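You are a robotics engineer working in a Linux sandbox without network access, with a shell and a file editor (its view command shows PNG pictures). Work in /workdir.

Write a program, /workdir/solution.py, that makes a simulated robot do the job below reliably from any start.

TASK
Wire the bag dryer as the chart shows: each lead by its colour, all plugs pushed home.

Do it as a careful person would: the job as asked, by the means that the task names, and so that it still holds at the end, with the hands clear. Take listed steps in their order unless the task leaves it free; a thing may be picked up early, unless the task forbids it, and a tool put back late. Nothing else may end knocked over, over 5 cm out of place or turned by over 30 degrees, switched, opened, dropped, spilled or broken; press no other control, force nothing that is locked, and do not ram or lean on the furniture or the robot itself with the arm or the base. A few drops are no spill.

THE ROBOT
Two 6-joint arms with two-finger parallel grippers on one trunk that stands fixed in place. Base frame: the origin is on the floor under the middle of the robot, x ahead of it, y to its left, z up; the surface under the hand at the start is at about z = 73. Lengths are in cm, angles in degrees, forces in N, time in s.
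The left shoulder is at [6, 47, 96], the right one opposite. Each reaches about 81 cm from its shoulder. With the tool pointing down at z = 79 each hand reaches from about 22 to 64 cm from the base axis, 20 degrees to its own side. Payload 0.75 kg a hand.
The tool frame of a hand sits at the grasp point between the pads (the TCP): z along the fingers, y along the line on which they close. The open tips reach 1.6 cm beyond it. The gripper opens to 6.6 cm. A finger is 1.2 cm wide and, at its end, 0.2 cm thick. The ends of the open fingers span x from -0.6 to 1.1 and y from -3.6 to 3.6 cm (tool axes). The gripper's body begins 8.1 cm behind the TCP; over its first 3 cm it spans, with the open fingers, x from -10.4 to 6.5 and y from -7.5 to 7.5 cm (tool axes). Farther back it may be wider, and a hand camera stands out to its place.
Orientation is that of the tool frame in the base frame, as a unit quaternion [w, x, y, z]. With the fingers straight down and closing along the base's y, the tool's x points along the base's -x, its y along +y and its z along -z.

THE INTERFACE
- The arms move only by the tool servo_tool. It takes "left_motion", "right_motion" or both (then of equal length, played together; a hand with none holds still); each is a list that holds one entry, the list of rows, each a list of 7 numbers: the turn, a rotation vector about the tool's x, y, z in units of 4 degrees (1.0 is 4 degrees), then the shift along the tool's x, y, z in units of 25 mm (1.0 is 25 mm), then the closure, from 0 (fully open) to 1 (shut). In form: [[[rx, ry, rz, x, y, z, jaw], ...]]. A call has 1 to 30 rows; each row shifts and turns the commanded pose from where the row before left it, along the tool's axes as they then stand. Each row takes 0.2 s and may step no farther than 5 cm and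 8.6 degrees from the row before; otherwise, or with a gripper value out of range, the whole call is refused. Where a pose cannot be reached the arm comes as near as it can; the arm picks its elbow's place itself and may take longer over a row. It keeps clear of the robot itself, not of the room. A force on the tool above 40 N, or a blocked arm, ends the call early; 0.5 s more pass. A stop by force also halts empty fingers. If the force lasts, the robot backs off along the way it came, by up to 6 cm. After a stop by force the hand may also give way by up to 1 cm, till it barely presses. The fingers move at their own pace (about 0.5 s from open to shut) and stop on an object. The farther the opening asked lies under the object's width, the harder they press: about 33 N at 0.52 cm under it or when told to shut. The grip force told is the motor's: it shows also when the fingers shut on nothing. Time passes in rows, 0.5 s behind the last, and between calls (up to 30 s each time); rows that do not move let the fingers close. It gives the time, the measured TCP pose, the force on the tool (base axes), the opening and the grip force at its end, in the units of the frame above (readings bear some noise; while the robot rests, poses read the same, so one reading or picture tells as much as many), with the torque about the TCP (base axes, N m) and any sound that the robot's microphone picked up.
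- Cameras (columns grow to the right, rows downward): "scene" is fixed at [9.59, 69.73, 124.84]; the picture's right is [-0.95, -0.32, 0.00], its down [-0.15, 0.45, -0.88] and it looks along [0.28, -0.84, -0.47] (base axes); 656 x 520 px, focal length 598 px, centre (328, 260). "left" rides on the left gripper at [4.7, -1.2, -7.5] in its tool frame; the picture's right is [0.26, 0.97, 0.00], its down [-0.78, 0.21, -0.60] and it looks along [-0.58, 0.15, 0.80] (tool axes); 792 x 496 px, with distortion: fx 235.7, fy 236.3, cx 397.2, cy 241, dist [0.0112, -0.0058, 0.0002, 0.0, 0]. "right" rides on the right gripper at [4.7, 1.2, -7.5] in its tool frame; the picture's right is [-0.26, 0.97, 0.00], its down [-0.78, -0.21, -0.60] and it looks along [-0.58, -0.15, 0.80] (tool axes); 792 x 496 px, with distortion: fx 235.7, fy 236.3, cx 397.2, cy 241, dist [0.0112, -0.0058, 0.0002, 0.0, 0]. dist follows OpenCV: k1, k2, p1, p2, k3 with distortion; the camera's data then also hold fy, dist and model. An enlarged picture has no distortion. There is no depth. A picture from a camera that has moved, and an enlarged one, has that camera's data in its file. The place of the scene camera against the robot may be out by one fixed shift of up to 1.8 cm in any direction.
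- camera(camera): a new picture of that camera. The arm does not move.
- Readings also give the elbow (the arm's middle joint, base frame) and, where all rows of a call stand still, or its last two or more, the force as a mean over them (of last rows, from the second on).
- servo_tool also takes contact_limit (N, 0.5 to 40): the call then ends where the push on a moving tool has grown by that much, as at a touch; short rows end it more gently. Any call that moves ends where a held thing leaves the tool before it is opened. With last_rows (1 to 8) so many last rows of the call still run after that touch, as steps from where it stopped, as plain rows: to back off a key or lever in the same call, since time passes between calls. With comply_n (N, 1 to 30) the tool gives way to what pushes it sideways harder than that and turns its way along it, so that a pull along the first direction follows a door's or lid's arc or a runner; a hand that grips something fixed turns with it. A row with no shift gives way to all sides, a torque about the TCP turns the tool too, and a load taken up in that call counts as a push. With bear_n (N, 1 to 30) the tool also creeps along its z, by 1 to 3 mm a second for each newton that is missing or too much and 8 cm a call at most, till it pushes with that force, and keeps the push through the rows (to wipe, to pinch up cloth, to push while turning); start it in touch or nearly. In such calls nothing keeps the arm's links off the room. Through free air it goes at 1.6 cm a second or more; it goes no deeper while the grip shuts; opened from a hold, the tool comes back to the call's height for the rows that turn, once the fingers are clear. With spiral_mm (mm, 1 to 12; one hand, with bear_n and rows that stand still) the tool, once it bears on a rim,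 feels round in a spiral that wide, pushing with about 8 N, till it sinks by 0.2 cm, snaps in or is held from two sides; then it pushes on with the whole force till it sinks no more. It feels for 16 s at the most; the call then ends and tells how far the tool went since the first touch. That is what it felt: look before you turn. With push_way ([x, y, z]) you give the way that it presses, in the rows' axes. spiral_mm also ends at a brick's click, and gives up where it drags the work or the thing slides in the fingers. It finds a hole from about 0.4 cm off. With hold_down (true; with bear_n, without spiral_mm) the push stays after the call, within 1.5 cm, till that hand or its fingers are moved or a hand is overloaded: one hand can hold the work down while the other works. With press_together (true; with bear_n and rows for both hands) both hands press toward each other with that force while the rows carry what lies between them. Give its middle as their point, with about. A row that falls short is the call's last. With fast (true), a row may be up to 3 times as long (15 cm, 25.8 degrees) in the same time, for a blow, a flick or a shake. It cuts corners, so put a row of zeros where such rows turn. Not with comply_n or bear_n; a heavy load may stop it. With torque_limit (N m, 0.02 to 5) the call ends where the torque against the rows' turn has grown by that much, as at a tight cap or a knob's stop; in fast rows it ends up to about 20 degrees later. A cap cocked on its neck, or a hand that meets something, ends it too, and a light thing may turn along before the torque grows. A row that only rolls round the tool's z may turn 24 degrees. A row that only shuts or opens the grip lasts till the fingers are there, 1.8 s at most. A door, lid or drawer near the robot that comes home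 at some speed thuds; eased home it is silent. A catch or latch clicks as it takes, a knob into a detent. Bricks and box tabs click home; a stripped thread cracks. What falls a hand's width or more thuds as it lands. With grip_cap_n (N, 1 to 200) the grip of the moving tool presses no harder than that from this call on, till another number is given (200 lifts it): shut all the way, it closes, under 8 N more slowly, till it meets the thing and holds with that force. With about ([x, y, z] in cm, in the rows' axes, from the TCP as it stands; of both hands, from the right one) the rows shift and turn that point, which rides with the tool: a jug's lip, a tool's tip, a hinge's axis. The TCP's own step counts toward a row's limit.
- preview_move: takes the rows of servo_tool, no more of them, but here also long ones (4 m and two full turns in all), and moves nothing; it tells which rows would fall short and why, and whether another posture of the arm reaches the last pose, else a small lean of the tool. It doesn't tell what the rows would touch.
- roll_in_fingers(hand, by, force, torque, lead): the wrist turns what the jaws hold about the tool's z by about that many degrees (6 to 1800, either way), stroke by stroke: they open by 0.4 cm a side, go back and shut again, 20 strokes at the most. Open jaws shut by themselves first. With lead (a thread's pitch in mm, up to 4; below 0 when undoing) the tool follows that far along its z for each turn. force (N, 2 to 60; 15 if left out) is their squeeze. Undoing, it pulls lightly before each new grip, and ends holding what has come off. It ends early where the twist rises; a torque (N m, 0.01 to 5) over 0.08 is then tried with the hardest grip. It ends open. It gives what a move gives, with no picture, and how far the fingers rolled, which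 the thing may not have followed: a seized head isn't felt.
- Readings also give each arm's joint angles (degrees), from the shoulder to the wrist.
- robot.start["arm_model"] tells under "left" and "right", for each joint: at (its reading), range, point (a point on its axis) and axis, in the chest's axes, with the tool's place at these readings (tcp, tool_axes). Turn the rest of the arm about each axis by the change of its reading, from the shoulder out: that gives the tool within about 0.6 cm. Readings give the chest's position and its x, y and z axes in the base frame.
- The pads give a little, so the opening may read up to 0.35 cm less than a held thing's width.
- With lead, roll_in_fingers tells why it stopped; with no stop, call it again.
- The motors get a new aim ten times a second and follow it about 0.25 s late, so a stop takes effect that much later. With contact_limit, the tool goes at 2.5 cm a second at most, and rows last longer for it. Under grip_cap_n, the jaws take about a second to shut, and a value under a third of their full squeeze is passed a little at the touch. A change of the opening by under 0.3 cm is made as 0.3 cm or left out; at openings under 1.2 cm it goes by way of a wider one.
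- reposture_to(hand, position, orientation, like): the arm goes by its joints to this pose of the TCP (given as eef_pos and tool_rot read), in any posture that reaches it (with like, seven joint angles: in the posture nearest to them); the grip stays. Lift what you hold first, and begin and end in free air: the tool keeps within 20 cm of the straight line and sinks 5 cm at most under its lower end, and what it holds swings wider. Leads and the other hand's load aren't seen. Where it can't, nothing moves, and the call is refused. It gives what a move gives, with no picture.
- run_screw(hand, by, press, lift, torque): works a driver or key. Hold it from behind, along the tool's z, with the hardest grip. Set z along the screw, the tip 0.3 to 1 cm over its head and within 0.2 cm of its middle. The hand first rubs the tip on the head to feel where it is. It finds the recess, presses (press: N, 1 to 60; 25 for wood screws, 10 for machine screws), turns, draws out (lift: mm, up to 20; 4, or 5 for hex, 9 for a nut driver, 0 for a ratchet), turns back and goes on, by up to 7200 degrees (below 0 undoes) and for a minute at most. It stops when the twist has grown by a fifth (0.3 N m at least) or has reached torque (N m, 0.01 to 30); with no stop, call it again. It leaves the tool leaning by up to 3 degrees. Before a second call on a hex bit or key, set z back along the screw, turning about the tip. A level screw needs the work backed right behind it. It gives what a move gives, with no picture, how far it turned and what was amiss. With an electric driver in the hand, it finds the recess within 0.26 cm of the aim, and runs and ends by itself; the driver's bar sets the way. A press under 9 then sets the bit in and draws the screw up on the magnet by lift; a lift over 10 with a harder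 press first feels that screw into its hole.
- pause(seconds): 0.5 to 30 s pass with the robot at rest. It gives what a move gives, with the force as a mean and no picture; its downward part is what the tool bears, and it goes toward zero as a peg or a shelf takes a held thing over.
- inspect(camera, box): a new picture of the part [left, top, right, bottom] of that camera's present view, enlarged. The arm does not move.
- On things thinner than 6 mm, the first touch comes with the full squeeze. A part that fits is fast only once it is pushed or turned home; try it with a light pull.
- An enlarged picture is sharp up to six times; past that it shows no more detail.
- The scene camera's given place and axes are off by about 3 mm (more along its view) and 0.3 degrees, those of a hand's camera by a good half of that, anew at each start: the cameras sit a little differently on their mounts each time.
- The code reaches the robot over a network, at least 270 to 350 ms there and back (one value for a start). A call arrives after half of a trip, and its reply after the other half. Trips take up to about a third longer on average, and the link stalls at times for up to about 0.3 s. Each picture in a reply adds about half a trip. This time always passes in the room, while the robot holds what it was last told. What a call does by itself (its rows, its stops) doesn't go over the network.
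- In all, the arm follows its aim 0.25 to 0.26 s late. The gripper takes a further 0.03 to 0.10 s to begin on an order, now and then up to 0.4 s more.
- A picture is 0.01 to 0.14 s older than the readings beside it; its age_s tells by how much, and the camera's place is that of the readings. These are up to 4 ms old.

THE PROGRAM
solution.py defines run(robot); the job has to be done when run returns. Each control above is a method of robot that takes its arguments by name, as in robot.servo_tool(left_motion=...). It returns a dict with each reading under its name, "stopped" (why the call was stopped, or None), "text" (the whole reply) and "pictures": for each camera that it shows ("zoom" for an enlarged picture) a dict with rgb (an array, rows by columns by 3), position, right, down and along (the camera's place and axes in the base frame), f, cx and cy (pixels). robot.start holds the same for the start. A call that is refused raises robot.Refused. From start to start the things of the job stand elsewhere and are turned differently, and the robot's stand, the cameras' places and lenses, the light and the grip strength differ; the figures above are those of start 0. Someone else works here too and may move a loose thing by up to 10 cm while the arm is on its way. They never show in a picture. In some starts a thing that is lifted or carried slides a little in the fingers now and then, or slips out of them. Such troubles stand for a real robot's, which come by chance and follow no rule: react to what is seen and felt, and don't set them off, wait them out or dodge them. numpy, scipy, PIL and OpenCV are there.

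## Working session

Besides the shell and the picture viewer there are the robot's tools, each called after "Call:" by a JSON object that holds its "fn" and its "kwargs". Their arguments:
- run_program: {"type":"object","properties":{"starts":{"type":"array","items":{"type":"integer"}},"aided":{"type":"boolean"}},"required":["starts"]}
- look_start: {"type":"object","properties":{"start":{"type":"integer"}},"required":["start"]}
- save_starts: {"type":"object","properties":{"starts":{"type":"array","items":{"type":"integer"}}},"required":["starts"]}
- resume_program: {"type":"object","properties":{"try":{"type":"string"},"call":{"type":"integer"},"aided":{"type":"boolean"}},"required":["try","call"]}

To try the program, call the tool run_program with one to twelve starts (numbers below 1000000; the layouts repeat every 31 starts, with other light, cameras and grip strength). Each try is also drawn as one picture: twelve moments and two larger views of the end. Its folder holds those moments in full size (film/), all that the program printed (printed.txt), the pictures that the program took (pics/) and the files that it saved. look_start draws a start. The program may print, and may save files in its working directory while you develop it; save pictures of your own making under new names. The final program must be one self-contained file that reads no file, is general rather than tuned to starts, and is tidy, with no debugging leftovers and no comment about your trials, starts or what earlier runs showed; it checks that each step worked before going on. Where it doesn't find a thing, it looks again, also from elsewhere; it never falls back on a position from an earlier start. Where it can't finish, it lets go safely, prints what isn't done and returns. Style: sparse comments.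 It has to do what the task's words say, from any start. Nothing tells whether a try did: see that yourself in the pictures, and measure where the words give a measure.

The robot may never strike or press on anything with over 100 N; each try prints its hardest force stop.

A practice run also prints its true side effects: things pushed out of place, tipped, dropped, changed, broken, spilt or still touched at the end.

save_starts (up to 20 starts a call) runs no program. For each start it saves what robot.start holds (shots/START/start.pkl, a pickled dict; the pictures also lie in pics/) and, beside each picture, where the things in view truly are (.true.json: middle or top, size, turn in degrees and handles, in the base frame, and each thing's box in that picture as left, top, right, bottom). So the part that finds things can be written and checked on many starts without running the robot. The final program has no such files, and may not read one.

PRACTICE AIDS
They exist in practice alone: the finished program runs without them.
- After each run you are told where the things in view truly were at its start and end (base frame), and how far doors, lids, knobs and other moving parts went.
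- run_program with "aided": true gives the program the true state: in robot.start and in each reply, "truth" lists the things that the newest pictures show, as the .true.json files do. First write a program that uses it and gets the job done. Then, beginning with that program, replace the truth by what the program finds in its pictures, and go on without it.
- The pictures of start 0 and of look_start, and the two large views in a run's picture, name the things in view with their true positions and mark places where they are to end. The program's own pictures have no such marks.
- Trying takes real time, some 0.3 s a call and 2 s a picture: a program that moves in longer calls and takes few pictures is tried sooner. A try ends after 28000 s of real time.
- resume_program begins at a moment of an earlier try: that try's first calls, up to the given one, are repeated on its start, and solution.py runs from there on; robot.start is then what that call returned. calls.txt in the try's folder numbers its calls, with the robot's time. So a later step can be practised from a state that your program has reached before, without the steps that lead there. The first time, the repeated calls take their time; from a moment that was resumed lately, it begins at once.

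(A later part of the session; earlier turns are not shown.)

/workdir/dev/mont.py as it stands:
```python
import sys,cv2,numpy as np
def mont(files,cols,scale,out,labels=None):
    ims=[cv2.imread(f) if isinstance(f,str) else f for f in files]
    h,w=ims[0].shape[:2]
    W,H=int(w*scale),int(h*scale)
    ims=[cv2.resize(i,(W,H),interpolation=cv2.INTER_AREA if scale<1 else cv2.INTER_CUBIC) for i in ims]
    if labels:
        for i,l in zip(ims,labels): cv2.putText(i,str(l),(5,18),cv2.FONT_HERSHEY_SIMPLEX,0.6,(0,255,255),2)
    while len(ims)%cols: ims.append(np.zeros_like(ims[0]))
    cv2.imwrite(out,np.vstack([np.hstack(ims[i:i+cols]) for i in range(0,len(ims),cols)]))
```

Call:
{"fn": "run_program", "kwargs": {"starts": [81372,255573,78325,596470,903059,166258,325166,456776,177506,580241,150637,610932]}}

```text
start 81372: the program ran to its end; ended at 516 s after 337 calls; force stops 0; side effects: none; picture: runs/027_start81372/film.png
truly, at the start (base frame, cm): red lead middle [34.1, 12.2, 73.2]; red plug middle [46.6, -0.3, 73.6], turned -85.0 degrees; red plug middle [44.2, 26.6, 73.6], turned -85.0 degrees; white lead middle [36.5, 12.8, 73.3]; white plug middle [43.6, 3.8, 73.6], turned -99.0 degrees; white plug middle [46.1, 19.1, 73.6], turned -99.0 degrees; yellow lead middle [36.2, -14.4, 73.3]; yellow plug middle [47.4, -12.5, 73.6], turned -124.0 degrees; yellow plug middle [38.8, -25.4, 73.6], turned -124.0 degrees; blue lead middle [28.4, -18.5, 73.2]; blue plug middle [42.0, -7.3, 73.6], turned -100.0 degrees; blue plug middle [37.1, -33.8, 73.6], turned -100.0 degrees
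truly, at the end (base frame, cm): red lead middle [40.0, 12.0, 74.6]; red plug middle [51.6, 1.0, 77.2], turned -90.0 degrees; red plug middle [51.6, 23.5, 77.2], turned -90.0 degrees; white lead middle [43.3, 4.0, 75.9]; white plug middle [51.8, 10.8, 77.2], turned -90.0 degrees; yellow lead middle [43.4, -14.8, 76.1]; yellow plug middle [51.6, -7.0, 77.2], turned -90.0 degrees; yellow plug middle [51.5, -22.5, 77.2], turned -90.0 degrees; blue lead middle [40.3, -23.3, 74.6]; blue plug middle [51.6, -11.0, 77.2], turned -90.0 degrees; blue plug middle [51.5, -36.0, 77.2], turned -90.0 degrees
All plugs are home.

start 255573: the program ran to its end; ended at 560 s after 364 calls; force stops 0; side effects: none; picture: runs/027_start255573/film.png
truly, at the start (base frame, cm): red lead middle [28.1, 11.9, 73.2]; red plug middle [38.2, -2.5, 73.6], turned -95.0 degrees; red plug middle [40.6, 24.3, 73.6], turned -95.0 degrees; white lead middle [24.3, 12.1, 73.6]; white plug middle [30.5, 2.6, 73.7], turned -103.0 degrees; white plug middle [34.5, 17.4, 73.6], turned -105.0 degrees; yellow lead middle [28.3, -21.2, 73.6]; yellow plug middle [35.5, -13.4, 73.6], turned -89.0 degrees; yellow plug middle [37.7, -27.3, 73.6], turned -81.0 degrees; blue lead middle [31.0, -23.3, 73.2]; blue plug middle [42.9, -10.9, 73.6], turned -98.0 degrees; blue plug middle [41.4, -38.0, 73.6], turned -95.0 degrees; wiring chart middle [71.9, -5.0, 86.3], turned -90.0 degrees
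truly, at the end (base frame, cm): red lead middle [35.0, 11.9, 74.6]; red plug middle [46.6, 1.0, 77.2], turned -90.0 degrees; red plug middle [46.6, 23.5, 77.2], turned -90.0 degrees; white lead middle [38.3, 4.1, 75.9]; white plug middle [46.8, -3.0, 77.2], turned -91.0 degrees; white plug middle [46.8, 10.8, 77.2], turned -90.0 degrees; yellow lead middle [38.4, -14.8, 76.0]; yellow plug middle [46.6, -7.0, 77.2], turned -90.0 degrees; yellow plug middle [46.6, -22.5, 77.2], turned -90.0 degrees; blue lead middle [35.1, -23.6, 74.6]; blue plug middle [46.6, -11.0, 77.2], turned -90.0 degrees; blue plug middle [46.6, -36.0, 77.2], turned -90.0 degrees
All plugs are home.

start 78325: the program ran to its end; ended at 559 s after 371 calls; force stops 0; side effects: none; picture: runs/027_start78325/film.png
truly, at the start (base frame, cm): red lead middle [25.6, 11.7, 73.2]; red plug middle [34.3, -3.7, 73.6], turned -100.0 degrees; red plug middle [39.2, 22.9, 73.6], turned -100.0 degrees; white lead middle [30.1, 8.1, 73.3]; white plug middle [39.9, 2.1, 73.6], turned -79.0 degrees; white plug middle [36.8, 17.3, 73.6], turned -79.0 degrees; yellow lead middle [32.9, -15.8, 73.3]; yellow plug middle [43.5, -11.9, 73.6], turned -113.0 degrees; yellow plug middle [37.4, -26.2, 73.6], turned -113.0 degrees; blue lead middle [26.4, -17.5, 73.2]; blue plug middle [41.0, -5.1, 73.6], turned -103.0 degrees; blue plug middle [34.8, -31.4, 73.6], turned -103.0 degrees; wiring chart middle [70.6, -4.8, 86.3], turned -88.0 degrees
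truly, at the end (base frame, cm): red lead middle [35.0, 12.0, 74.6]; red plug middle [46.6, 1.0, 77.2], turned -90.0 degrees; red plug middle [46.6, 23.5, 77.2], turned -90.0 degrees; white lead middle [38.3, 3.9, 76.1]; white plug middle [46.8, -3.0, 77.2], turned -90.0 degrees; white plug middle [46.8, 10.8, 77.2], turned -90.0 degrees; yellow lead middle [38.4, -14.8, 76.1]; yellow plug middle [46.6, -7.0, 77.2], turned -90.0 degrees; yellow plug middle [46.6, -22.5, 77.2], turned -90.0 degrees; blue lead middle [35.3, -25.3, 74.6]; blue plug middle [46.6, -11.0, 77.2], turned -90.0 degrees; blue plug middle [46.6, -36.0, 77.2], turned -90.0 degrees
All plugs are home.

start 596470: the program ran to its end; ended at 619 s after 420 calls; force stops 0; side effects: none; picture: runs/027_start596470/film.png
truly, at the start (base frame, cm): red lead middle [30.0, 18.7, 73.2]; red plug middle [41.7, 5.5, 73.6], turned -89.0 degrees; red plug middle [41.0, 32.5, 73.6], turned -89.0 degrees; white lead middle [32.4, 16.1, 73.3]; white plug middle [42.9, 11.4, 73.6], turned -71.0 degrees; white plug middle [38.0, 26.1, 73.6], turned -72.0 degrees; yellow lead middle [35.3, -9.2, 73.3]; yellow plug middle [43.6, -1.5, 73.6], turned -90.0 degrees; yellow plug middle [43.5, -17.0, 73.6], turned -90.0 degrees; blue lead middle [27.3, -12.3, 73.2]; blue plug middle [33.9, 4.0, 73.6], turned -72.0 degrees; blue plug middle [42.3, -21.7, 73.6], turned -72.0 degrees
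truly, at the end (base frame, cm): red lead middle [40.0, 21.9, 74.7]; red plug middle [51.6, 11.0, 77.2], turned -90.0 degrees; red plug middle [51.6, 33.5, 77.2], turned -90.0 degrees; white lead middle [43.3, 13.9, 76.0]; white plug middle [51.8, 7.0, 77.2], turned -90.0 degrees; white plug middle [51.7, 20.8, 77.2], turned -90.0 degrees; yellow lead middle [43.5, -4.8, 75.8]; yellow plug middle [51.6, 3.0, 77.2], turned -90.0 degrees; yellow plug middle [51.6, -12.5, 77.2], turned -90.0 degrees; blue lead middle [40.1, -13.7, 74.7]; blue plug middle [51.6, -1.0, 77.2], turned -89.0 degrees; blue plug middle [51.6, -26.0, 77.2], turned -90.0 degrees
All plugs are home.

start 903059: the program ran to its end; ended at 442 s after 299 calls; force stops 0; side effects: none; picture: runs/027_start903059/film.png
truly, at the start (base frame, cm): red lead middle [29.8, 22.4, 73.2]; red plug middle [41.8, 9.6, 73.6], turned -87.0 degrees; red plug middle [40.3, 36.5, 73.6], turned -87.0 degrees; white lead middle [22.7, 11.7, 73.3]; white plug middle [32.0, 5.1, 73.6], turned -83.0 degrees; white plug middle [30.0, 20.5, 73.6], turned -83.0 degrees; yellow lead middle [27.5, -6.5, 73.3]; yellow plug middle [38.1, -2.4, 73.6], turned -112.0 degrees; yellow plug middle [32.3, -16.8, 73.6], turned -112.0 degrees; blue lead middle [29.6, -9.8, 73.4]; blue plug middle [40.1, 6.0, 73.6], turned -87.0 degrees; blue plug middle [41.6, -20.9, 73.6], turned -87.0 degrees; wiring chart middle [70.6, 3.7, 86.3], turned -89.0 degrees
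truly, at the end (base frame, cm): red lead middle [34.9, 22.3, 74.6]; red plug middle [46.6, 11.0, 77.2], turned -90.0 degrees; red plug middle [46.6, 33.5, 77.2], turned -90.0 degrees; white lead middle [38.3, 13.9, 76.0]; white plug middle [46.8, 7.0, 77.2], turned -90.0 degrees; white plug middle [46.8, 20.8, 77.2], turned -90.0 degrees; yellow lead middle [38.5, -4.7, 75.8]; yellow plug middle [46.6, 3.0, 77.2], turned -90.0 degrees; yellow plug middle [46.6, -12.5, 77.2], turned -90.0 degrees; blue lead middle [35.1, -15.3, 74.7]; blue plug middle [46.6, -1.1, 77.2], turned -89.0 degrees; blue plug middle [46.5, -26.0, 77.2], turned -90.0 degrees
All plugs are home.

start 166258: the program ran to its end; ended at 540 s after 354 calls; force stops 0; side effects: none; picture: runs/027_start166258/film.png
truly, at the start (base frame, cm): red lead middle [27.4, 12.9, 73.2]; red plug middle [42.1, 3.2, 73.6], turned -73.0 degrees; red plug middle [34.4, 29.1, 73.6], turned -73.0 degrees; white lead middle [27.0, 16.2, 73.3]; white plug middle [36.5, 9.9, 73.6], turned -81.0 degrees; white plug middle [34.0, 25.2, 73.6], turned -81.0 degrees; yellow lead middle [31.1, -19.1, 73.4]; yellow plug middle [39.8, -11.5, 73.6], turned -91.0 degrees; yellow plug middle [38.9, -27.0, 73.6], turned -91.0 degrees; blue lead middle [26.2, -10.8, 73.3]; blue plug middle [33.1, 5.5, 73.7], turned -73.0 degrees; blue plug middle [41.0, -20.4, 73.6], turned -74.0 degrees; wiring chart middle [72.1, -1.5, 86.3], turned -89.0 degrees
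truly, at the end (base frame, cm): red lead middle [35.0, 16.9, 74.6]; red plug middle [46.6, 6.0, 77.2], turned -90.0 degrees; red plug middle [46.6, 28.5, 77.2], turned -90.0 degrees; white lead middle [38.3, 8.9, 76.0]; white plug middle [46.8, 2.0, 77.2], turned -90.0 degrees; white plug middle [46.8, 15.8, 77.2], turned -90.0 degrees; yellow lead middle [38.5, -9.7, 75.8]; yellow plug middle [46.6, -2.0, 77.2], turned -90.0 degrees; yellow plug middle [46.6, -17.5, 77.2], turned -90.0 degrees; blue lead middle [35.1, -18.6, 74.7]; blue plug middle [46.6, -6.0, 77.2], turned -90.0 degrees; blue plug middle [46.6, -31.0, 77.2], turned -90.0 degrees
All plugs are home.

start 325166: the program ran to its end; ended at 521 s after 348 calls; force stops 0; side effects: none; picture: runs/027_start325166/film.png
truly, at the start (base frame, cm): red lead middle [24.1, 14.7, 73.2]; red plug middle [36.2, 1.9, 73.6], turned -87.0 degrees; red plug middle [34.5, 28.9, 73.6], turned -87.0 degrees; white lead middle [28.5, 11.5, 73.3]; white plug middle [38.8, 6.7, 73.6], turned -72.0 degrees; white plug middle [34.1, 21.5, 73.6], turned -72.0 degrees; yellow lead middle [32.0, -15.1, 73.3]; yellow plug middle [41.5, -9.0, 73.6], turned -101.0 degrees; yellow plug middle [38.6, -24.2, 73.6], turned -101.0 degrees; blue lead middle [29.4, -15.8, 73.2]; blue plug middle [43.1, -4.7, 73.6], turned -101.0 degrees; blue plug middle [37.9, -31.2, 73.6], turned -101.0 degrees; wiring chart middle [70.3, 0.8, 86.3], turned -85.0 degrees
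truly, at the end (base frame, cm): red lead middle [35.0, 16.9, 74.6]; red plug middle [46.6, 6.0, 77.2], turned -90.0 degrees; red plug middle [46.6, 28.5, 77.2], turned -90.0 degrees; white lead middle [38.3, 8.9, 76.0]; white plug middle [46.8, 2.0, 77.2], turned -90.0 degrees; white plug middle [46.8, 15.8, 77.2], turned -90.0 degrees; yellow lead middle [38.4, -9.8, 76.0]; yellow plug middle [46.6, -2.0, 77.2], turned -90.0 degrees; yellow plug middle [46.6, -17.5, 77.2], turned -90.0 degrees; blue lead middle [35.3, -18.2, 74.6]; blue plug middle [46.6, -6.0, 77.2], turned -90.0 degrees; blue plug middle [46.6, -31.0, 77.2], turned -90.0 degrees
All plugs are home.

start 456776: the program ran to its end; ended at 502 s after 331 calls; force stops 0; side effects: none; picture: runs/027_start456776/film.png
truly, at the start (base frame, cm): red lead middle [25.3, 23.8, 73.2]; red plug middle [35.6, 9.5, 73.6], turned -94.0 degrees; red plug middle [37.6, 36.4, 73.6], turned -94.0 degrees; white lead middle [29.2, 22.8, 73.3]; white plug middle [36.4, 13.9, 73.6], turned -98.0 degrees; white plug middle [38.7, 29.2, 73.6], turned -98.0 degrees; yellow lead middle [31.2, -1.0, 73.4]; yellow plug middle [39.4, 5.8, 73.6], turned -99.0 degrees; yellow plug middle [39.3, -9.7, 73.6], turned -98.0 degrees; blue lead middle [28.9, -14.0, 73.2]; blue plug middle [43.4, -3.4, 73.6], turned -100.0 degrees; blue plug middle [37.0, -29.6, 73.6], turned -103.0 degrees
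truly, at the end (base frame, cm): red lead middle [35.0, 21.9, 74.6]; red plug middle [46.6, 11.0, 77.2], turned -91.0 degrees; red plug middle [46.6, 33.5, 77.2], turned -90.0 degrees; white lead middle [38.3, 13.9, 76.0]; white plug middle [46.8, 7.0, 77.2], turned -90.0 degrees; white plug middle [46.8, 20.8, 77.2], turned -90.0 degrees; yellow lead middle [38.4, -4.8, 76.0]; yellow plug middle [46.6, 3.0, 77.2], turned -90.0 degrees; yellow plug middle [46.6, -12.5, 77.2], turned -90.0 degrees; blue lead middle [35.2, -13.7, 74.6]; blue plug middle [46.6, -1.0, 77.2], turned -90.0 degrees; blue plug middle [46.6, -26.0, 77.2], turned -90.0 degrees
All plugs are home.

start 177506: the program ran to its end; ended at 473 s after 317 calls; force stops 0; side effects: none; picture: runs/027_start177506/film.png
truly, at the start (base frame, cm): red lead middle [24.5, 15.0, 73.2]; red plug middle [36.0, 1.5, 73.6], turned -90.0 degrees; red plug middle [35.8, 28.5, 73.6], turned -90.0 degrees; white lead middle [28.7, 13.1, 73.3]; white plug middle [37.6, 5.9, 73.6], turned -86.0 degrees; white plug middle [36.6, 21.4, 73.6], turned -86.0 degrees; yellow lead middle [32.6, -15.2, 73.3]; yellow plug middle [42.4, -9.4, 73.6], turned -102.0 degrees; yellow plug middle [39.1, -24.5, 73.6], turned -102.0 degrees; blue lead middle [26.8, -17.8, 73.2]; blue plug middle [37.7, -4.0, 73.6], turned -88.0 degrees; blue plug middle [38.5, -31.0, 73.6], turned -88.0 degrees; wiring chart middle [70.4, -0.6, 86.3], turned -88.0 degrees
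truly, at the end (base frame, cm): red lead middle [35.0, 16.9, 74.6]; red plug middle [46.6, 6.0, 77.2], turned -90.0 degrees; red plug middle [46.6, 28.5, 77.2], turned -90.0 degrees; white lead middle [38.3, 8.9, 75.9]; white plug middle [46.8, 2.0, 77.2], turned -90.0 degrees; white plug middle [46.8, 15.8, 77.2], turned -90.0 degrees; yellow lead middle [38.4, -9.8, 76.1]; yellow plug middle [46.6, -2.0, 77.3], turned -89.0 degrees; yellow plug middle [46.6, -17.5, 77.2], turned -90.0 degrees; blue lead middle [35.3, -18.3, 74.5]; blue plug middle [46.6, -6.0, 77.2], turned -90.0 degrees; blue plug middle [46.6, -31.0, 77.2], turned -90.0 degrees
All plugs are home.

start 580241: the program ran to its end; ended at 529 s after 349 calls; force stops 0; side effects: none; picture: runs/027_start580241/film.png
truly, at the start (base frame, cm): red lead middle [28.0, 23.9, 73.2]; red plug middle [40.3, 11.2, 73.6], turned -86.0 degrees; red plug middle [38.3, 38.2, 73.6], turned -86.0 degrees; white lead middle [23.6, 23.0, 73.6]; white plug middle [32.0, 15.2, 73.7], turned -91.0 degrees; white plug middle [32.1, 30.7, 73.6], turned -91.0 degrees; yellow lead middle [26.6, -6.3, 73.4]; yellow plug middle [32.0, 3.7, 73.6], turned -71.0 degrees; yellow plug middle [37.0, -11.0, 73.6], turned -71.0 degrees; blue lead middle [30.6, -12.4, 73.2]; blue plug middle [42.6, 0.6, 73.6], turned -93.0 degrees; blue plug middle [41.2, -26.4, 73.6], turned -93.0 degrees
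truly, at the end (base frame, cm): red lead middle [35.1, 27.0, 74.7]; red plug middle [46.6, 16.0, 77.2], turned -90.0 degrees; red plug middle [46.6, 38.5, 77.2], turned -90.0 degrees; white lead middle [38.4, 19.0, 75.7]; white plug middle [46.8, 12.0, 77.2], turned -90.0 degrees; white plug middle [46.8, 25.8, 77.2], turned -90.0 degrees; yellow lead middle [38.4, 0.3, 76.0]; yellow plug middle [46.6, 8.0, 77.2], turned -90.0 degrees; yellow plug middle [46.6, -7.5, 77.2], turned -90.0 degrees; blue lead middle [35.2, -8.6, 74.6]; blue plug middle [46.6, 4.0, 77.2], turned -90.0 degrees; blue plug middle [46.6, -21.0, 77.2], turned -90.0 degrees
blue plug for blower: the plug sits badly in the fingers
All plugs are home.

start 150637: the program ran to its end; ended at 616 s after 411 calls; force stops 0; side effects: none; picture: runs/027_start150637/film.png
truly, at the start (base frame, cm): red lead middle [26.2, 15.5, 73.2]; red plug middle [36.2, 1.0, 73.6], turned -95.0 degrees; red plug middle [38.7, 27.9, 73.6], turned -95.0 degrees; white lead middle [25.9, 14.1, 73.3]; white plug middle [33.5, 5.5, 73.6], turned -95.0 degrees; white plug middle [35.0, 21.0, 73.6], turned -96.0 degrees; yellow lead middle [27.4, -20.7, 73.4]; yellow plug middle [30.1, -10.3, 73.7], turned -61.0 degrees; yellow plug middle [38.9, -22.8, 73.6], turned -61.0 degrees; blue lead middle [28.4, -13.5, 73.3]; blue plug middle [43.1, -3.5, 73.6], turned -106.0 degrees; blue plug middle [35.5, -29.4, 73.6], turned -105.0 degrees; wiring chart middle [69.9, 0.2, 86.3], turned -86.0 degrees
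truly, at the end (base frame, cm): red lead middle [35.0, 17.0, 74.7]; red plug middle [46.6, 6.0, 77.3], turned -90.0 degrees; red plug middle [46.6, 28.5, 77.2], turned -90.0 degrees; white lead middle [38.3, 8.9, 76.0]; white plug middle [46.8, 2.0, 77.2], turned -90.0 degrees; white plug middle [46.8, 15.8, 77.2], turned -90.0 degrees; yellow lead middle [38.6, -10.3, 75.7]; yellow plug middle [46.6, -2.0, 77.2], turned -91.0 degrees; yellow plug middle [46.6, -17.5, 77.2], turned -90.0 degrees; blue lead middle [36.8, -15.6, 75.2]; blue plug middle [46.6, -6.0, 77.2], turned -90.0 degrees; blue plug middle [46.5, -31.0, 77.2], turned -91.0 degrees
All plugs are home.

start 610932: the program ran to its end; ended at 523 s after 336 calls; force stops 0; side effects: none; picture: runs/027_start610932/film.png
truly, at the start (base frame, cm): red lead middle [24.3, 21.7, 73.2]; red plug middle [34.6, 7.4, 73.6], turned -94.0 degrees; red plug middle [36.6, 34.3, 73.6], turned -94.0 degrees; white lead middle [31.6, 20.2, 73.3]; white plug middle [38.6, 11.1, 73.6], turned -100.0 degrees; white plug middle [41.3, 26.4, 73.6], turned -100.0 degrees; yellow lead middle [23.3, -4.1, 73.4]; yellow plug middle [31.5, 3.7, 73.6], turned -90.0 degrees; yellow plug middle [31.7, -11.8, 73.7], turned -90.0 degrees; blue lead middle [29.4, -15.0, 73.2]; blue plug middle [40.0, -0.9, 73.6], turned -87.0 degrees; blue plug middle [41.4, -27.8, 73.6], turned -87.0 degrees; wiring chart middle [71.3, 5.1, 86.3], turned -89.0 degrees
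truly, at the end (base frame, cm): red lead middle [35.0, 21.9, 74.6]; red plug middle [46.6, 11.0, 77.2], turned -90.0 degrees; red plug middle [46.6, 33.5, 77.2], turned -90.0 degrees; white lead middle [38.3, 13.9, 75.9]; white plug middle [46.8, 7.0, 77.2], turned -90.0 degrees; white plug middle [46.8, 20.8, 77.2], turned -90.0 degrees; yellow lead middle [38.4, -4.7, 76.0]; yellow plug middle [46.6, 3.0, 77.2], turned -90.0 degrees; yellow plug middle [46.6, -12.5, 77.2], turned -90.0 degrees; blue lead middle [35.2, -13.7, 74.6]; blue plug middle [46.6, -1.0, 77.2], turned -90.0 degrees; blue plug middle [46.6, -26.0, 77.2], turned -90.0 degrees
All plugs are home.
```

```bash
cd /workdir/runs; ls 027_start81372 027_start81372/film | head -40; ls 027_start81372/pics | tail -40 | grep png | tr '\n' ' '; echo; ls 027_start580241/pics | grep png | tr '\n' ' '
```

```text
027_start81372:
calls.txt
film
film.png
pics
printed.txt
solution.py

027_start81372/film:
00_0s.png
01_24s.png
02_55s.png
03_79s.png
04_104s.png
05_130s.png
06_173s.png
07_216s.png
08_269s.png
09_332s.png
10_437s.png
11_516s.png
335_right.png 336_zoom.png 353_right.png 354_zoom.png 357_right.png 358_zoom.png 361_right.png 362_zoom.png 364_right.png 365_zoom.png 367_right.png 368_zoom.png 370_right.png 371_zoom.png 374_left.png 375_zoom.png 377_left.png 378_zoom.png 381_left.png 382_zoom.png 
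000_left.png 000_right.png 000_scene.png 004_left.png 006_left.png 009_left.png 014_right.png 015_zoom.png 018_right.png 019_zoom.png 022_right.png 023_zoom.png 027_right.png 031_left.png 035_right.png 037_right.png 040_right.png 041_zoom.png 047_right.png 048_zoom.png 069_right.png 070_zoom.png 074_right.png 076_right.png 077_zoom.png 084_right.png 085_zoom.png 086_zoom.png 094_right.png 098_left.png 100_left.png 103_left.png 104_zoom.png 110_left.png 111_zoom.png 128_left.png 129_zoom.png 132_left.png 137_left.png 138_zoom.png 146_left.png 147_zoom.png 165_left.png 166_zoom.png 172_left.png 174_left.png 176_left.png 177_zoom.png 183_left.png 184_zoom.png 204_left.png 205_zoom.png 208_left.png 210_left.png 213_left.png 214_zoom.png 217_left.png 218_zoom.png 229_left.png 231_left.png 233_left.png 234_zoom.png 241_left.png 242_zoom.png 263_left.png 264_zoom.png 267_left.png 269_left.png 271_left.png 272_zoom.png 278_left.png 279_zoom.png 298_left.png 299_zoom.png 302_left.png 304_left.png 305_zoom.png 311_left.png 312_zoom.png 329_left.png 330_zoom.png 333_left.png 336_right.png 337_zoom.png 345_right.png 346_zoom.png 363_right.png 364_zoom.png 368_right.png 369_zoom.png 371_right.png 372_zoom.png 375_left.png 376_zoom.png 378_left.png 379_zoom.png 381_left.png 382_zoom.png 384_left.png 385_zoom.png 388_left.png 389_zoom.png 391_left.png 392_zoom.png 
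```

View /workdir/runs/027_start81372/film.png

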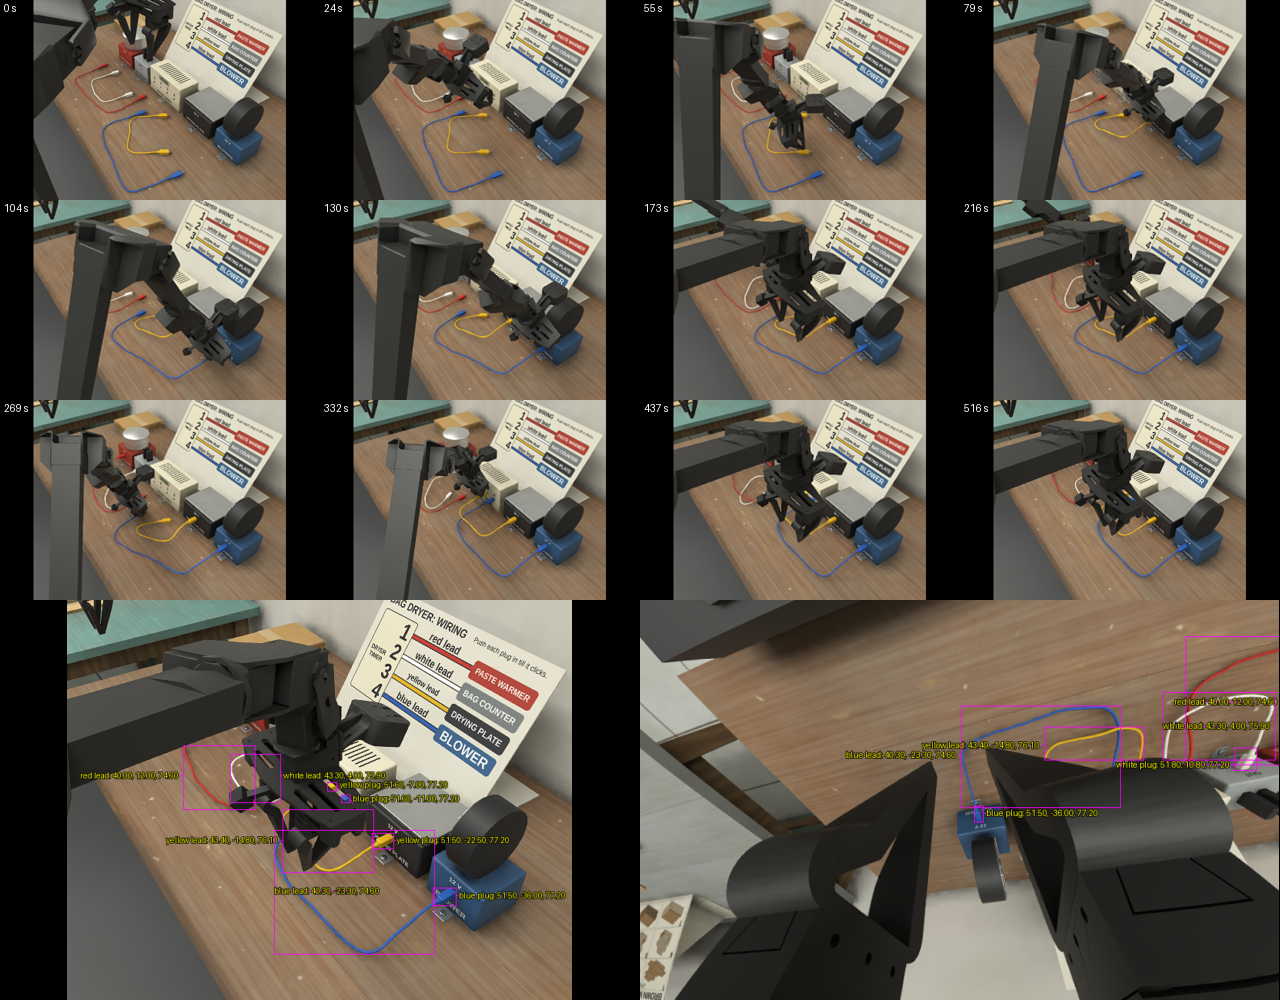

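```bash
cd /workdir/dev; cat > pv.py <<'E'
import sys,cv2,glob
from mont import mont
ims=[];names=[]
for w in sys.argv[1].split(','):
    run,s,n=w.split(':'); f=glob.glob(f'/workdir/runs/{int(run):03d}_start{s}/pics/{int(n):03d}_*.png')[0]
    ims.append(cv2.resize(cv2.imread(f)[::-1,::-1].copy(),(792,496))); names.append(f'{s}:{n}')
mont(ims,int(sys.argv[2]),float(sys.argv[3]),'/workdir/dev/m1.png',names)
E
python3 pv.py 27:81372:370,27:81372:374,27:81372:375,27:580241:77,27:580241:84,27:580241:85 3 0.65
```

```text
(no output)
```

View /workdir/dev/m1.png

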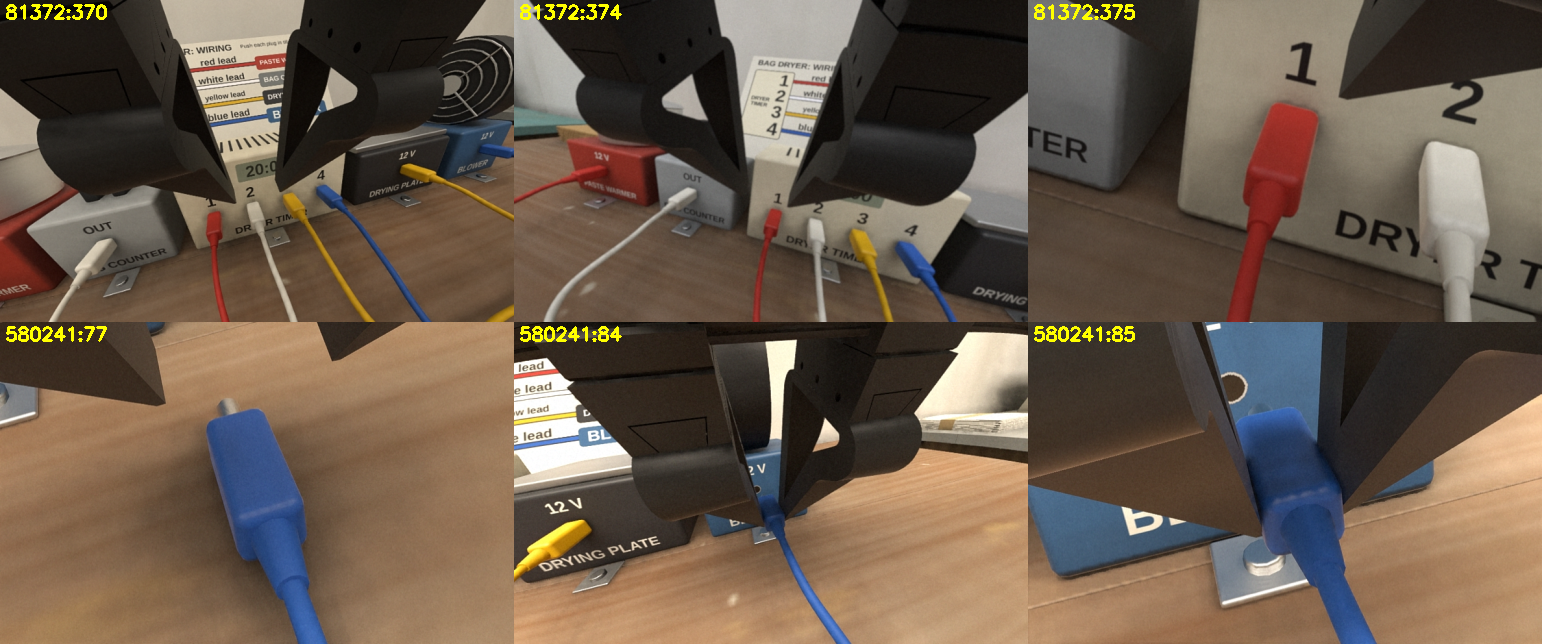

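Call:
{"fn": "run_program", "kwargs": {"starts": [344371,600122,860023,723770,214607,135683,621773,611243,680011,221854,409273,129955]}}

```text
start 344371: the program ran to its end; ended at 472 s after 330 calls; force stops 0; side effects: none; picture: runs/028_start344371/film.png
truly, at the start (base frame, cm): red lead middle [24.9, 12.2, 73.2]; red plug middle [40.3, 3.5, 73.6], turned -70.0 degrees; red plug middle [30.9, 28.8, 73.6], turned -70.0 degrees; white lead middle [28.4, 18.0, 73.3]; white plug middle [34.6, 8.4, 73.6], turned -105.0 degrees; white plug middle [38.5, 23.3, 73.6], turned -105.0 degrees; yellow lead middle [29.6, -18.2, 73.3]; yellow plug middle [34.0, -7.7, 73.6], turned -66.0 degrees; yellow plug middle [40.3, -21.9, 73.6], turned -66.0 degrees; blue lead middle [25.3, -14.1, 73.2]; blue plug middle [37.7, -1.5, 73.6], turned -94.0 degrees; blue plug middle [35.5, -28.4, 73.6], turned -95.0 degrees
truly, at the end (base frame, cm): red lead middle [35.0, 16.9, 74.7]; red plug middle [46.6, 6.0, 77.2], turned -90.0 degrees; red plug middle [46.6, 28.5, 77.2], turned -90.0 degrees; white lead middle [38.3, 8.9, 76.0]; white plug middle [46.8, 2.0, 77.2], turned -90.0 degrees; white plug middle [46.8, 15.8, 77.2], turned -90.0 degrees; yellow lead middle [38.4, -9.7, 76.0]; yellow plug middle [46.6, -2.0, 77.2], turned -90.0 degrees; yellow plug middle [46.6, -17.5, 77.2], turned -90.0 degrees; blue lead middle [35.3, -18.3, 74.6]; blue plug middle [46.6, -6.0, 77.1], turned -90.0 degrees; blue plug middle [46.6, -31.0, 77.2], turned -90.0 degrees
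All plugs are home.

start 600122: the program ran to its end; ended at 584 s after 371 calls; force stops 0; side effects: none; picture: runs/028_start600122/film.png
truly, at the start (base frame, cm): red lead middle [31.0, 15.5, 73.2]; red plug middle [44.1, 3.8, 73.6], turned -82.0 degrees; red plug middle [40.3, 30.5, 73.6], turned -82.0 degrees; white lead middle [34.3, 20.9, 73.3]; white plug middle [36.4, 9.7, 73.6], turned -127.0 degrees; white plug middle [45.6, 22.1, 73.6], turned -127.0 degrees; yellow lead middle [27.9, -19.9, 73.3]; yellow plug middle [32.6, -9.5, 73.6], turned -68.0 degrees; yellow plug middle [38.5, -23.9, 73.6], turned -68.0 degrees; blue lead middle [24.1, -19.3, 73.2]; blue plug middle [32.6, -3.8, 73.6], turned -79.0 degrees; blue plug middle [37.9, -30.2, 73.6], turned -79.0 degrees; wiring chart middle [71.6, -2.2, 86.3], turned -90.0 degrees
truly, at the end (base frame, cm): red lead middle [35.0, 17.0, 74.7]; red plug middle [46.5, 6.0, 77.3], turned -90.0 degrees; red plug middle [46.6, 28.5, 77.2], turned -90.0 degrees; white lead middle [38.3, 9.0, 76.0]; white plug middle [46.8, 2.0, 77.2], turned -90.0 degrees; white plug middle [46.8, 15.8, 77.2], turned -90.0 degrees; yellow lead middle [38.4, -9.8, 75.9]; yellow plug middle [46.6, -2.0, 77.2], turned -90.0 degrees; yellow plug middle [46.6, -17.5, 77.2], turned -90.0 degrees; blue lead middle [35.3, -18.3, 74.6]; blue plug middle [46.6, -6.0, 77.2], turned -90.0 degrees; blue plug middle [46.6, -31.0, 77.2], turned -90.0 degrees
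All plugs are home.

start 860023: the program ran to its end; ended at 544 s after 347 calls; force stops 0; side effects: none; picture: runs/028_start860023/film.png
truly, at the start (base frame, cm): red lead middle [23.4, 23.2, 73.2]; red plug middle [36.0, 10.8, 73.6], turned -84.0 degrees; red plug middle [33.4, 37.7, 73.6], turned -84.0 degrees; white lead middle [29.8, 18.4, 73.3]; white plug middle [41.1, 16.2, 73.6], turned -59.0 degrees; white plug middle [33.0, 29.4, 73.6], turned -59.0 degrees; yellow lead middle [28.1, -6.5, 73.3]; yellow plug middle [38.4, -1.1, 73.6], turned -106.0 degrees; yellow plug middle [33.6, -16.0, 73.6], turned -105.0 degrees; blue lead middle [27.6, -7.8, 73.3]; blue plug middle [39.2, 5.9, 73.6], turned -87.0 degrees; blue plug middle [38.9, -21.0, 73.6], turned -92.0 degrees; wiring chart middle [70.0, 10.5, 86.3], turned -85.0 degrees
truly, at the end (base frame, cm): red lead middle [35.0, 27.0, 74.6]; red plug middle [46.6, 16.0, 77.2], turned -90.0 degrees; red plug middle [46.6, 38.5, 77.2], turned -90.0 degrees; white lead middle [38.3, 18.9, 76.0]; white plug middle [46.8, 12.0, 77.2], turned -90.0 degrees; white plug middle [46.8, 25.8, 77.2], turned -90.0 degrees; yellow lead middle [38.4, -0.2, 75.6]; yellow plug middle [46.6, 8.0, 77.2], turned -90.0 degrees; yellow plug middle [46.4, -7.5, 77.2], turned -90.0 degrees; blue lead middle [36.8, -6.7, 74.8]; blue plug middle [46.6, 4.0, 77.2], turned -90.0 degrees; blue plug middle [46.6, -21.0, 77.1], turned -90.0 degrees
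All plugs are home.

start 723770: the program ran to its end; ended at 518 s after 332 calls; force stops 0; side effects: none; picture: runs/028_start723770/film.png
truly, at the start (base frame, cm): red lead middle [25.9, 21.3, 73.2]; red plug middle [39.2, 9.7, 73.6], turned -81.0 degrees; red plug middle [35.0, 36.3, 73.6], turned -81.0 degrees; white lead middle [33.0, 23.6, 73.3]; white plug middle [41.8, 16.2, 73.6], turned -87.0 degrees; white plug middle [41.1, 31.7, 73.6], turned -87.0 degrees; yellow lead middle [32.6, -14.6, 73.3]; yellow plug middle [38.0, -4.7, 73.6], turned -72.0 degrees; yellow plug middle [42.8, -19.4, 73.6], turned -72.0 degrees; blue lead middle [23.9, -9.6, 73.2]; blue plug middle [36.4, 2.9, 73.6], turned -95.0 degrees; blue plug middle [34.0, -24.0, 73.6], turned -95.0 degrees
truly, at the end (base frame, cm): red lead middle [35.0, 21.9, 74.5]; red plug middle [46.5, 11.0, 77.1], turned -90.0 degrees; red plug middle [46.6, 33.5, 77.2], turned -90.0 degrees; white lead middle [38.3, 13.9, 76.0]; white plug middle [46.8, 7.0, 77.2], turned -90.0 degrees; white plug middle [46.8, 20.8, 77.2], turned -90.0 degrees; yellow lead middle [38.4, -4.8, 75.9]; yellow plug middle [46.6, 3.0, 77.2], turned -90.0 degrees; yellow plug middle [46.6, -12.5, 77.2], turned -90.0 degrees; blue lead middle [35.3, -13.3, 74.6]; blue plug middle [46.6, -1.0, 77.2], turned -90.0 degrees; blue plug middle [46.5, -26.0, 77.3], turned -90.0 degrees
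All plugs are home.

start 214607: the program ran to its end; ended at 521 s after 341 calls; force stops 0; side effects: none; picture: runs/028_start214607/film.png
truly, at the start (base frame, cm): red lead middle [26.7, 6.3, 73.2]; red plug middle [35.3, -9.1, 73.6], turned -101.0 degrees; red plug middle [40.3, 17.4, 73.6], turned -101.0 degrees; white lead middle [27.7, 1.6, 73.3]; white plug middle [38.4, -2.5, 73.6], turned -68.0 degrees; white plug middle [32.6, 11.9, 73.6], turned -68.0 degrees; yellow lead middle [25.3, -22.2, 73.6]; yellow plug middle [36.2, -18.3, 73.6], turned -111.0 degrees; yellow plug middle [30.1, -31.8, 73.7], turned -107.0 degrees; blue lead middle [27.7, -29.6, 73.2]; blue plug middle [36.3, -14.4, 73.6], turned -83.0 degrees; blue plug middle [41.1, -41.1, 73.6], turned -80.0 degrees; wiring chart middle [72.0, -10.5, 86.3], turned -90.0 degrees
truly, at the end (base frame, cm): red lead middle [35.0, 7.0, 74.7]; red plug middle [46.6, -4.0, 77.2], turned -90.0 degrees; red plug middle [46.6, 18.5, 77.2], turned -90.0 degrees; white lead middle [38.3, -1.1, 76.0]; white plug middle [46.8, -8.0, 77.2], turned -90.0 degrees; white plug middle [46.8, 5.8, 77.2], turned -90.0 degrees; yellow lead middle [38.4, -19.8, 76.1]; yellow plug middle [46.6, -12.0, 77.2], turned -90.0 degrees; yellow plug middle [46.5, -27.5, 77.2], turned -90.0 degrees; blue lead middle [35.3, -28.2, 74.7]; blue plug middle [46.6, -16.0, 77.2], turned -90.0 degrees; blue plug middle [46.6, -41.0, 77.2], turned -90.0 degrees
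All plugs are home.

start 135683: the program ran to its end; ended at 627 s after 405 calls; force stops 0; side effects: none; picture: runs/028_start135683/film.png
truly, at the start (base frame, cm): red lead middle [26.3, 13.9, 73.2]; red plug middle [35.8, -1.0, 73.6], turned -98.0 degrees; red plug middle [39.3, 25.7, 73.6], turned -97.0 degrees; white lead middle [35.8, 29.5, 73.4]; white plug middle [39.5, 18.7, 73.6], turned -118.0 degrees; white plug middle [46.9, 32.2, 73.6], turned -118.0 degrees; yellow lead middle [34.7, -10.3, 73.3]; yellow plug middle [44.9, -5.5, 73.6], turned -108.0 degrees; yellow plug middle [40.1, -20.2, 73.6], turned -108.0 degrees; blue lead middle [42.5, -14.7, 73.3]; blue plug middle [44.1, 0.4, 73.6], turned -85.0 degrees; blue plug middle [46.4, -26.5, 73.6], turned -85.0 degrees
truly, at the end (base frame, cm): red lead middle [39.8, 22.5, 74.7]; red plug middle [51.6, 11.0, 77.1], turned -90.0 degrees; red plug middle [51.6, 33.5, 77.2], turned -90.0 degrees; white lead middle [43.4, 13.9, 75.6]; white plug middle [51.8, 7.0, 77.2], turned -90.0 degrees; white plug middle [51.8, 20.8, 77.2], turned -90.0 degrees; yellow lead middle [43.5, -5.3, 75.9]; yellow plug middle [51.6, 3.0, 77.2], turned -89.0 degrees; yellow plug middle [51.6, -12.5, 77.2], turned -90.0 degrees; blue lead middle [45.3, -12.1, 75.4]; blue plug middle [51.6, -1.0, 77.2], turned -92.0 degrees; blue plug middle [51.6, -26.0, 77.2], turned -90.0 degrees
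All plugs are home.

start 621773: the program ran to its end; ended at 524 s after 348 calls; force stops 0; side effects: none; picture: runs/028_start621773/film.png
truly, at the start (base frame, cm): red lead middle [29.6, 3.6, 73.2]; red plug middle [42.6, -8.3, 73.6], turned -82.0 degrees; red plug middle [39.0, 18.4, 73.6], turned -82.0 degrees; white lead middle [35.4, 5.7, 73.3]; white plug middle [42.8, -3.0, 73.6], turned -97.0 degrees; white plug middle [44.7, 12.3, 73.6], turned -97.0 degrees; yellow lead middle [35.8, -25.4, 73.3]; yellow plug middle [45.6, -19.6, 73.6], turned -103.0 degrees; yellow plug middle [42.2, -34.8, 73.6], turned -103.0 degrees; blue lead middle [33.7, -24.5, 73.2]; blue plug middle [46.2, -12.0, 73.6], turned -95.0 degrees; blue plug middle [43.9, -38.9, 73.6], turned -95.0 degrees
truly, at the end (base frame, cm): red lead middle [40.0, 6.9, 74.6]; red plug middle [51.6, -4.0, 77.2], turned -90.0 degrees; red plug middle [51.6, 18.5, 77.2], turned -90.0 degrees; white lead middle [43.3, -1.1, 76.0]; white plug middle [51.8, -8.0, 77.2], turned -90.0 degrees; white plug middle [51.8, 5.8, 77.2], turned -90.0 degrees; yellow lead middle [43.3, -19.8, 76.2]; yellow plug middle [51.6, -12.0, 77.2], turned -90.0 degrees; yellow plug middle [51.5, -27.5, 77.2], turned -90.0 degrees; blue lead middle [40.3, -28.3, 74.7]; blue plug middle [51.5, -16.0, 77.3], turned -90.0 degrees; blue plug middle [51.5, -41.0, 77.3], turned -90.0 degrees
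All plugs are home.

start 611243: the program ran to its end; ended at 452 s after 304 calls; force stops 0; side effects: none; picture: runs/028_start611243/film.png
truly, at the start (base frame, cm): red lead middle [28.2, 13.6, 73.3]; red plug middle [43.5, 3.5, 73.6], turned -76.0 degrees; red plug middle [37.0, 29.7, 73.6], turned -76.0 degrees; white lead middle [27.5, 7.8, 73.3]; white plug middle [36.8, 1.0, 73.6], turned -83.0 degrees; white plug middle [35.0, 16.4, 73.6], turned -83.0 degrees; yellow lead middle [25.4, -13.9, 73.3]; yellow plug middle [35.4, -8.6, 73.6], turned -105.0 degrees; yellow plug middle [31.3, -23.6, 73.6], turned -105.0 degrees; blue lead middle [24.4, -14.7, 73.2]; blue plug middle [37.6, -3.1, 73.6], turned -99.0 degrees; blue plug middle [33.6, -29.8, 73.6], turned -99.0 degrees; wiring chart middle [70.7, 0.6, 86.3], turned -88.0 degrees
truly, at the end (base frame, cm): red lead middle [33.9, 17.4, 74.9]; red plug middle [46.5, 6.0, 77.3], turned -90.0 degrees; red plug middle [46.6, 28.5, 77.2], turned -90.0 degrees; white lead middle [38.3, 8.9, 75.9]; white plug middle [46.8, 2.0, 77.2], turned -90.0 degrees; white plug middle [46.8, 15.8, 77.2], turned -90.0 degrees; yellow lead middle [38.4, -9.8, 76.0]; yellow plug middle [46.6, -2.0, 77.2], turned -90.0 degrees; yellow plug middle [46.6, -17.5, 77.2], turned -89.0 degrees; blue lead middle [35.3, -18.2, 74.6]; blue plug middle [46.6, -6.0, 77.2], turned -90.0 degrees; blue plug middle [46.6, -31.0, 77.2], turned -90.0 degrees
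All plugs are home.

start 680011: the program ran to its end; ended at 806 s after 515 calls; force stops 0; side effects: none; picture: runs/028_start680011/film.png
truly, at the start (base frame, cm): red lead middle [30.0, 19.1, 73.3]; red plug middle [43.1, 8.5, 73.7], turned -74.0 degrees; red plug middle [38.8, 34.3, 73.6], turned -80.0 degrees; white lead middle [32.7, 22.4, 73.3]; white plug middle [40.6, 14.1, 73.6], turned -93.0 degrees; white plug middle [41.6, 29.6, 73.6], turned -94.0 degrees; yellow lead middle [37.5, -11.9, 73.3]; yellow plug middle [45.8, -4.3, 73.6], turned -91.0 degrees; yellow plug middle [45.6, -19.8, 73.6], turned -91.0 degrees; blue lead middle [28.9, -7.1, 73.4]; blue plug middle [42.7, 3.5, 73.6], turned -105.0 degrees; blue plug middle [36.8, -22.6, 73.6], turned -103.0 degrees
truly, at the end (base frame, cm): red lead middle [40.2, 21.4, 74.5]; red plug middle [51.6, 11.0, 77.2], turned -90.0 degrees; red plug middle [51.6, 33.5, 77.2], turned -90.0 degrees; white lead middle [43.3, 14.0, 75.9]; white plug middle [51.8, 7.0, 77.2], turned -90.0 degrees; white plug middle [51.8, 20.8, 77.2], turned -90.0 degrees; yellow lead middle [43.5, -4.8, 75.7]; yellow plug middle [51.6, 3.0, 77.2], turned -90.0 degrees; yellow plug middle [51.6, -12.5, 77.2], turned -90.0 degrees; blue lead middle [40.2, -13.7, 74.6]; blue plug middle [51.6, -1.0, 77.2], turned -90.0 degrees; blue plug middle [51.6, -26.0, 77.2], turned -90.0 degrees
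blue plug for 4: the plug is not where it was
blue plug for 4: the plug is not where it was
blue plug for 4: the plug is not where it was
blue plug for 4: the plug is not where it was
All plugs are home.

start 221854: the program ran to its end; ended at 462 s after 313 calls; force stops 0; side effects: none; picture: runs/028_start221854/film.png
truly, at the start (base frame, cm): red lead middle [29.2, 15.9, 73.2]; red plug middle [41.4, 3.2, 73.6], turned -86.0 degrees; red plug middle [39.6, 30.1, 73.6], turned -86.0 degrees; white lead middle [33.3, 20.1, 73.3]; white plug middle [39.6, 10.6, 73.6], turned -104.0 degrees; white plug middle [43.3, 25.7, 73.6], turned -104.0 degrees; yellow lead middle [29.1, -12.4, 73.3]; yellow plug middle [40.4, -11.3, 73.6], turned -128.0 degrees; yellow plug middle [30.9, -23.5, 73.6], turned -128.0 degrees; blue lead middle [23.5, -15.2, 73.2]; blue plug middle [35.1, -1.9, 73.6], turned -91.0 degrees; blue plug middle [34.6, -28.9, 73.6], turned -91.0 degrees
truly, at the end (base frame, cm): red lead middle [35.0, 16.8, 74.6]; red plug middle [46.6, 6.0, 77.2], turned -90.0 degrees; red plug middle [46.6, 28.5, 77.2], turned -90.0 degrees; white lead middle [38.3, 8.9, 76.0]; white plug middle [46.8, 2.0, 77.2], turned -90.0 degrees; white plug middle [46.8, 15.8, 77.2], turned -90.0 degrees; yellow lead middle [38.4, -9.8, 75.9]; yellow plug middle [46.6, -2.0, 77.2], turned -90.0 degrees; yellow plug middle [46.6, -17.5, 77.2], turned -90.0 degrees; blue lead middle [35.3, -18.5, 74.6]; blue plug middle [46.6, -6.0, 77.2], turned -90.0 degrees; blue plug middle [46.6, -31.0, 77.2], turned -90.0 degrees
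All plugs are home.

start 409273: the program ran to its end; ended at 772 s after 475 calls; force stops 0; side effects: none; picture: runs/028_start409273/film.png
truly, at the start (base frame, cm): red lead middle [25.9, 20.6, 73.2]; red plug middle [33.1, 4.5, 73.6], turned -106.0 degrees; red plug middle [40.5, 30.4, 73.6], turned -106.0 degrees; white lead middle [30.3, 21.1, 73.3]; white plug middle [34.8, 10.6, 73.6], turned -114.0 degrees; white plug middle [41.1, 24.7, 73.6], turned -114.0 degrees; yellow lead middle [29.8, -19.7, 73.4]; yellow plug middle [33.4, -9.5, 73.7], turned -67.0 degrees; yellow plug middle [41.2, -22.9, 73.6], turned -67.0 degrees; blue lead middle [30.7, -18.8, 73.3]; blue plug middle [43.3, -6.2, 73.6], turned -94.0 degrees; blue plug middle [40.6, -33.0, 73.6], turned -96.0 degrees
truly, at the end (base frame, cm): red lead middle [35.1, 16.8, 74.6]; red plug middle [46.6, 6.0, 77.2], turned -89.0 degrees; red plug middle [46.6, 28.5, 77.1], turned -90.0 degrees; white lead middle [38.4, 8.8, 75.8]; white plug middle [46.8, 2.0, 77.2], turned -89.0 degrees; white plug middle [46.8, 15.8, 77.2], turned -90.0 degrees; yellow lead middle [38.6, -10.3, 75.3]; yellow plug middle [46.6, -2.0, 77.2], turned -90.0 degrees; yellow plug middle [46.6, -17.5, 77.2], turned -90.0 degrees; blue lead middle [37.2, -15.5, 75.0]; blue plug middle [46.6, -6.0, 77.2], turned -90.0 degrees; blue plug middle [46.6, -31.0, 77.2], turned -91.0 degrees
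white plug for 2: the fingers do not get down beside the lead
white plug for 2: the fingers do not get down beside the lead
All plugs are home.

start 129955: the program ran to its end; ended at 520 s after 337 calls; force stops 0; side effects: none; picture: runs/028_start129955/film.png
truly, at the start (base frame, cm): red lead middle [24.2, 18.4, 73.2]; red plug middle [31.4, 2.3, 73.6], turned -106.0 degrees; red plug middle [38.8, 28.3, 73.6], turned -106.0 degrees; white lead middle [25.9, 15.9, 73.3]; white plug middle [33.9, 7.6, 73.6], turned -93.0 degrees; white plug middle [34.8, 23.1, 73.6], turned -94.0 degrees; yellow lead middle [25.5, -16.9, 73.3]; yellow plug middle [30.7, -6.8, 73.6], turned -71.0 degrees; yellow plug middle [35.9, -21.4, 73.6], turned -71.0 degrees; blue lead middle [32.9, -10.4, 73.3]; blue plug middle [43.6, 4.8, 73.6], turned -92.0 degrees; blue plug middle [42.6, -22.2, 73.6], turned -92.0 degrees; wiring chart middle [71.9, 0.0, 86.3], turned -90.0 degrees
truly, at the end (base frame, cm): red lead middle [35.0, 16.9, 74.6]; red plug middle [46.6, 6.0, 77.2], turned -90.0 degrees; red plug middle [46.6, 28.5, 77.2], turned -90.0 degrees; white lead middle [38.3, 8.9, 76.0]; white plug middle [46.8, 2.0, 77.2], turned -90.0 degrees; white plug middle [46.8, 15.8, 77.2], turned -90.0 degrees; yellow lead middle [38.7, -10.4, 75.4]; yellow plug middle [46.6, -2.0, 77.2], turned -90.0 degrees; yellow plug middle [46.6, -17.5, 77.2], turned -90.0 degrees; blue lead middle [36.7, -19.7, 75.0]; blue plug middle [46.6, -6.0, 77.2], turned -90.0 degrees; blue plug middle [46.6, -31.0, 77.2], turned -90.0 degrees
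All plugs are home.
```

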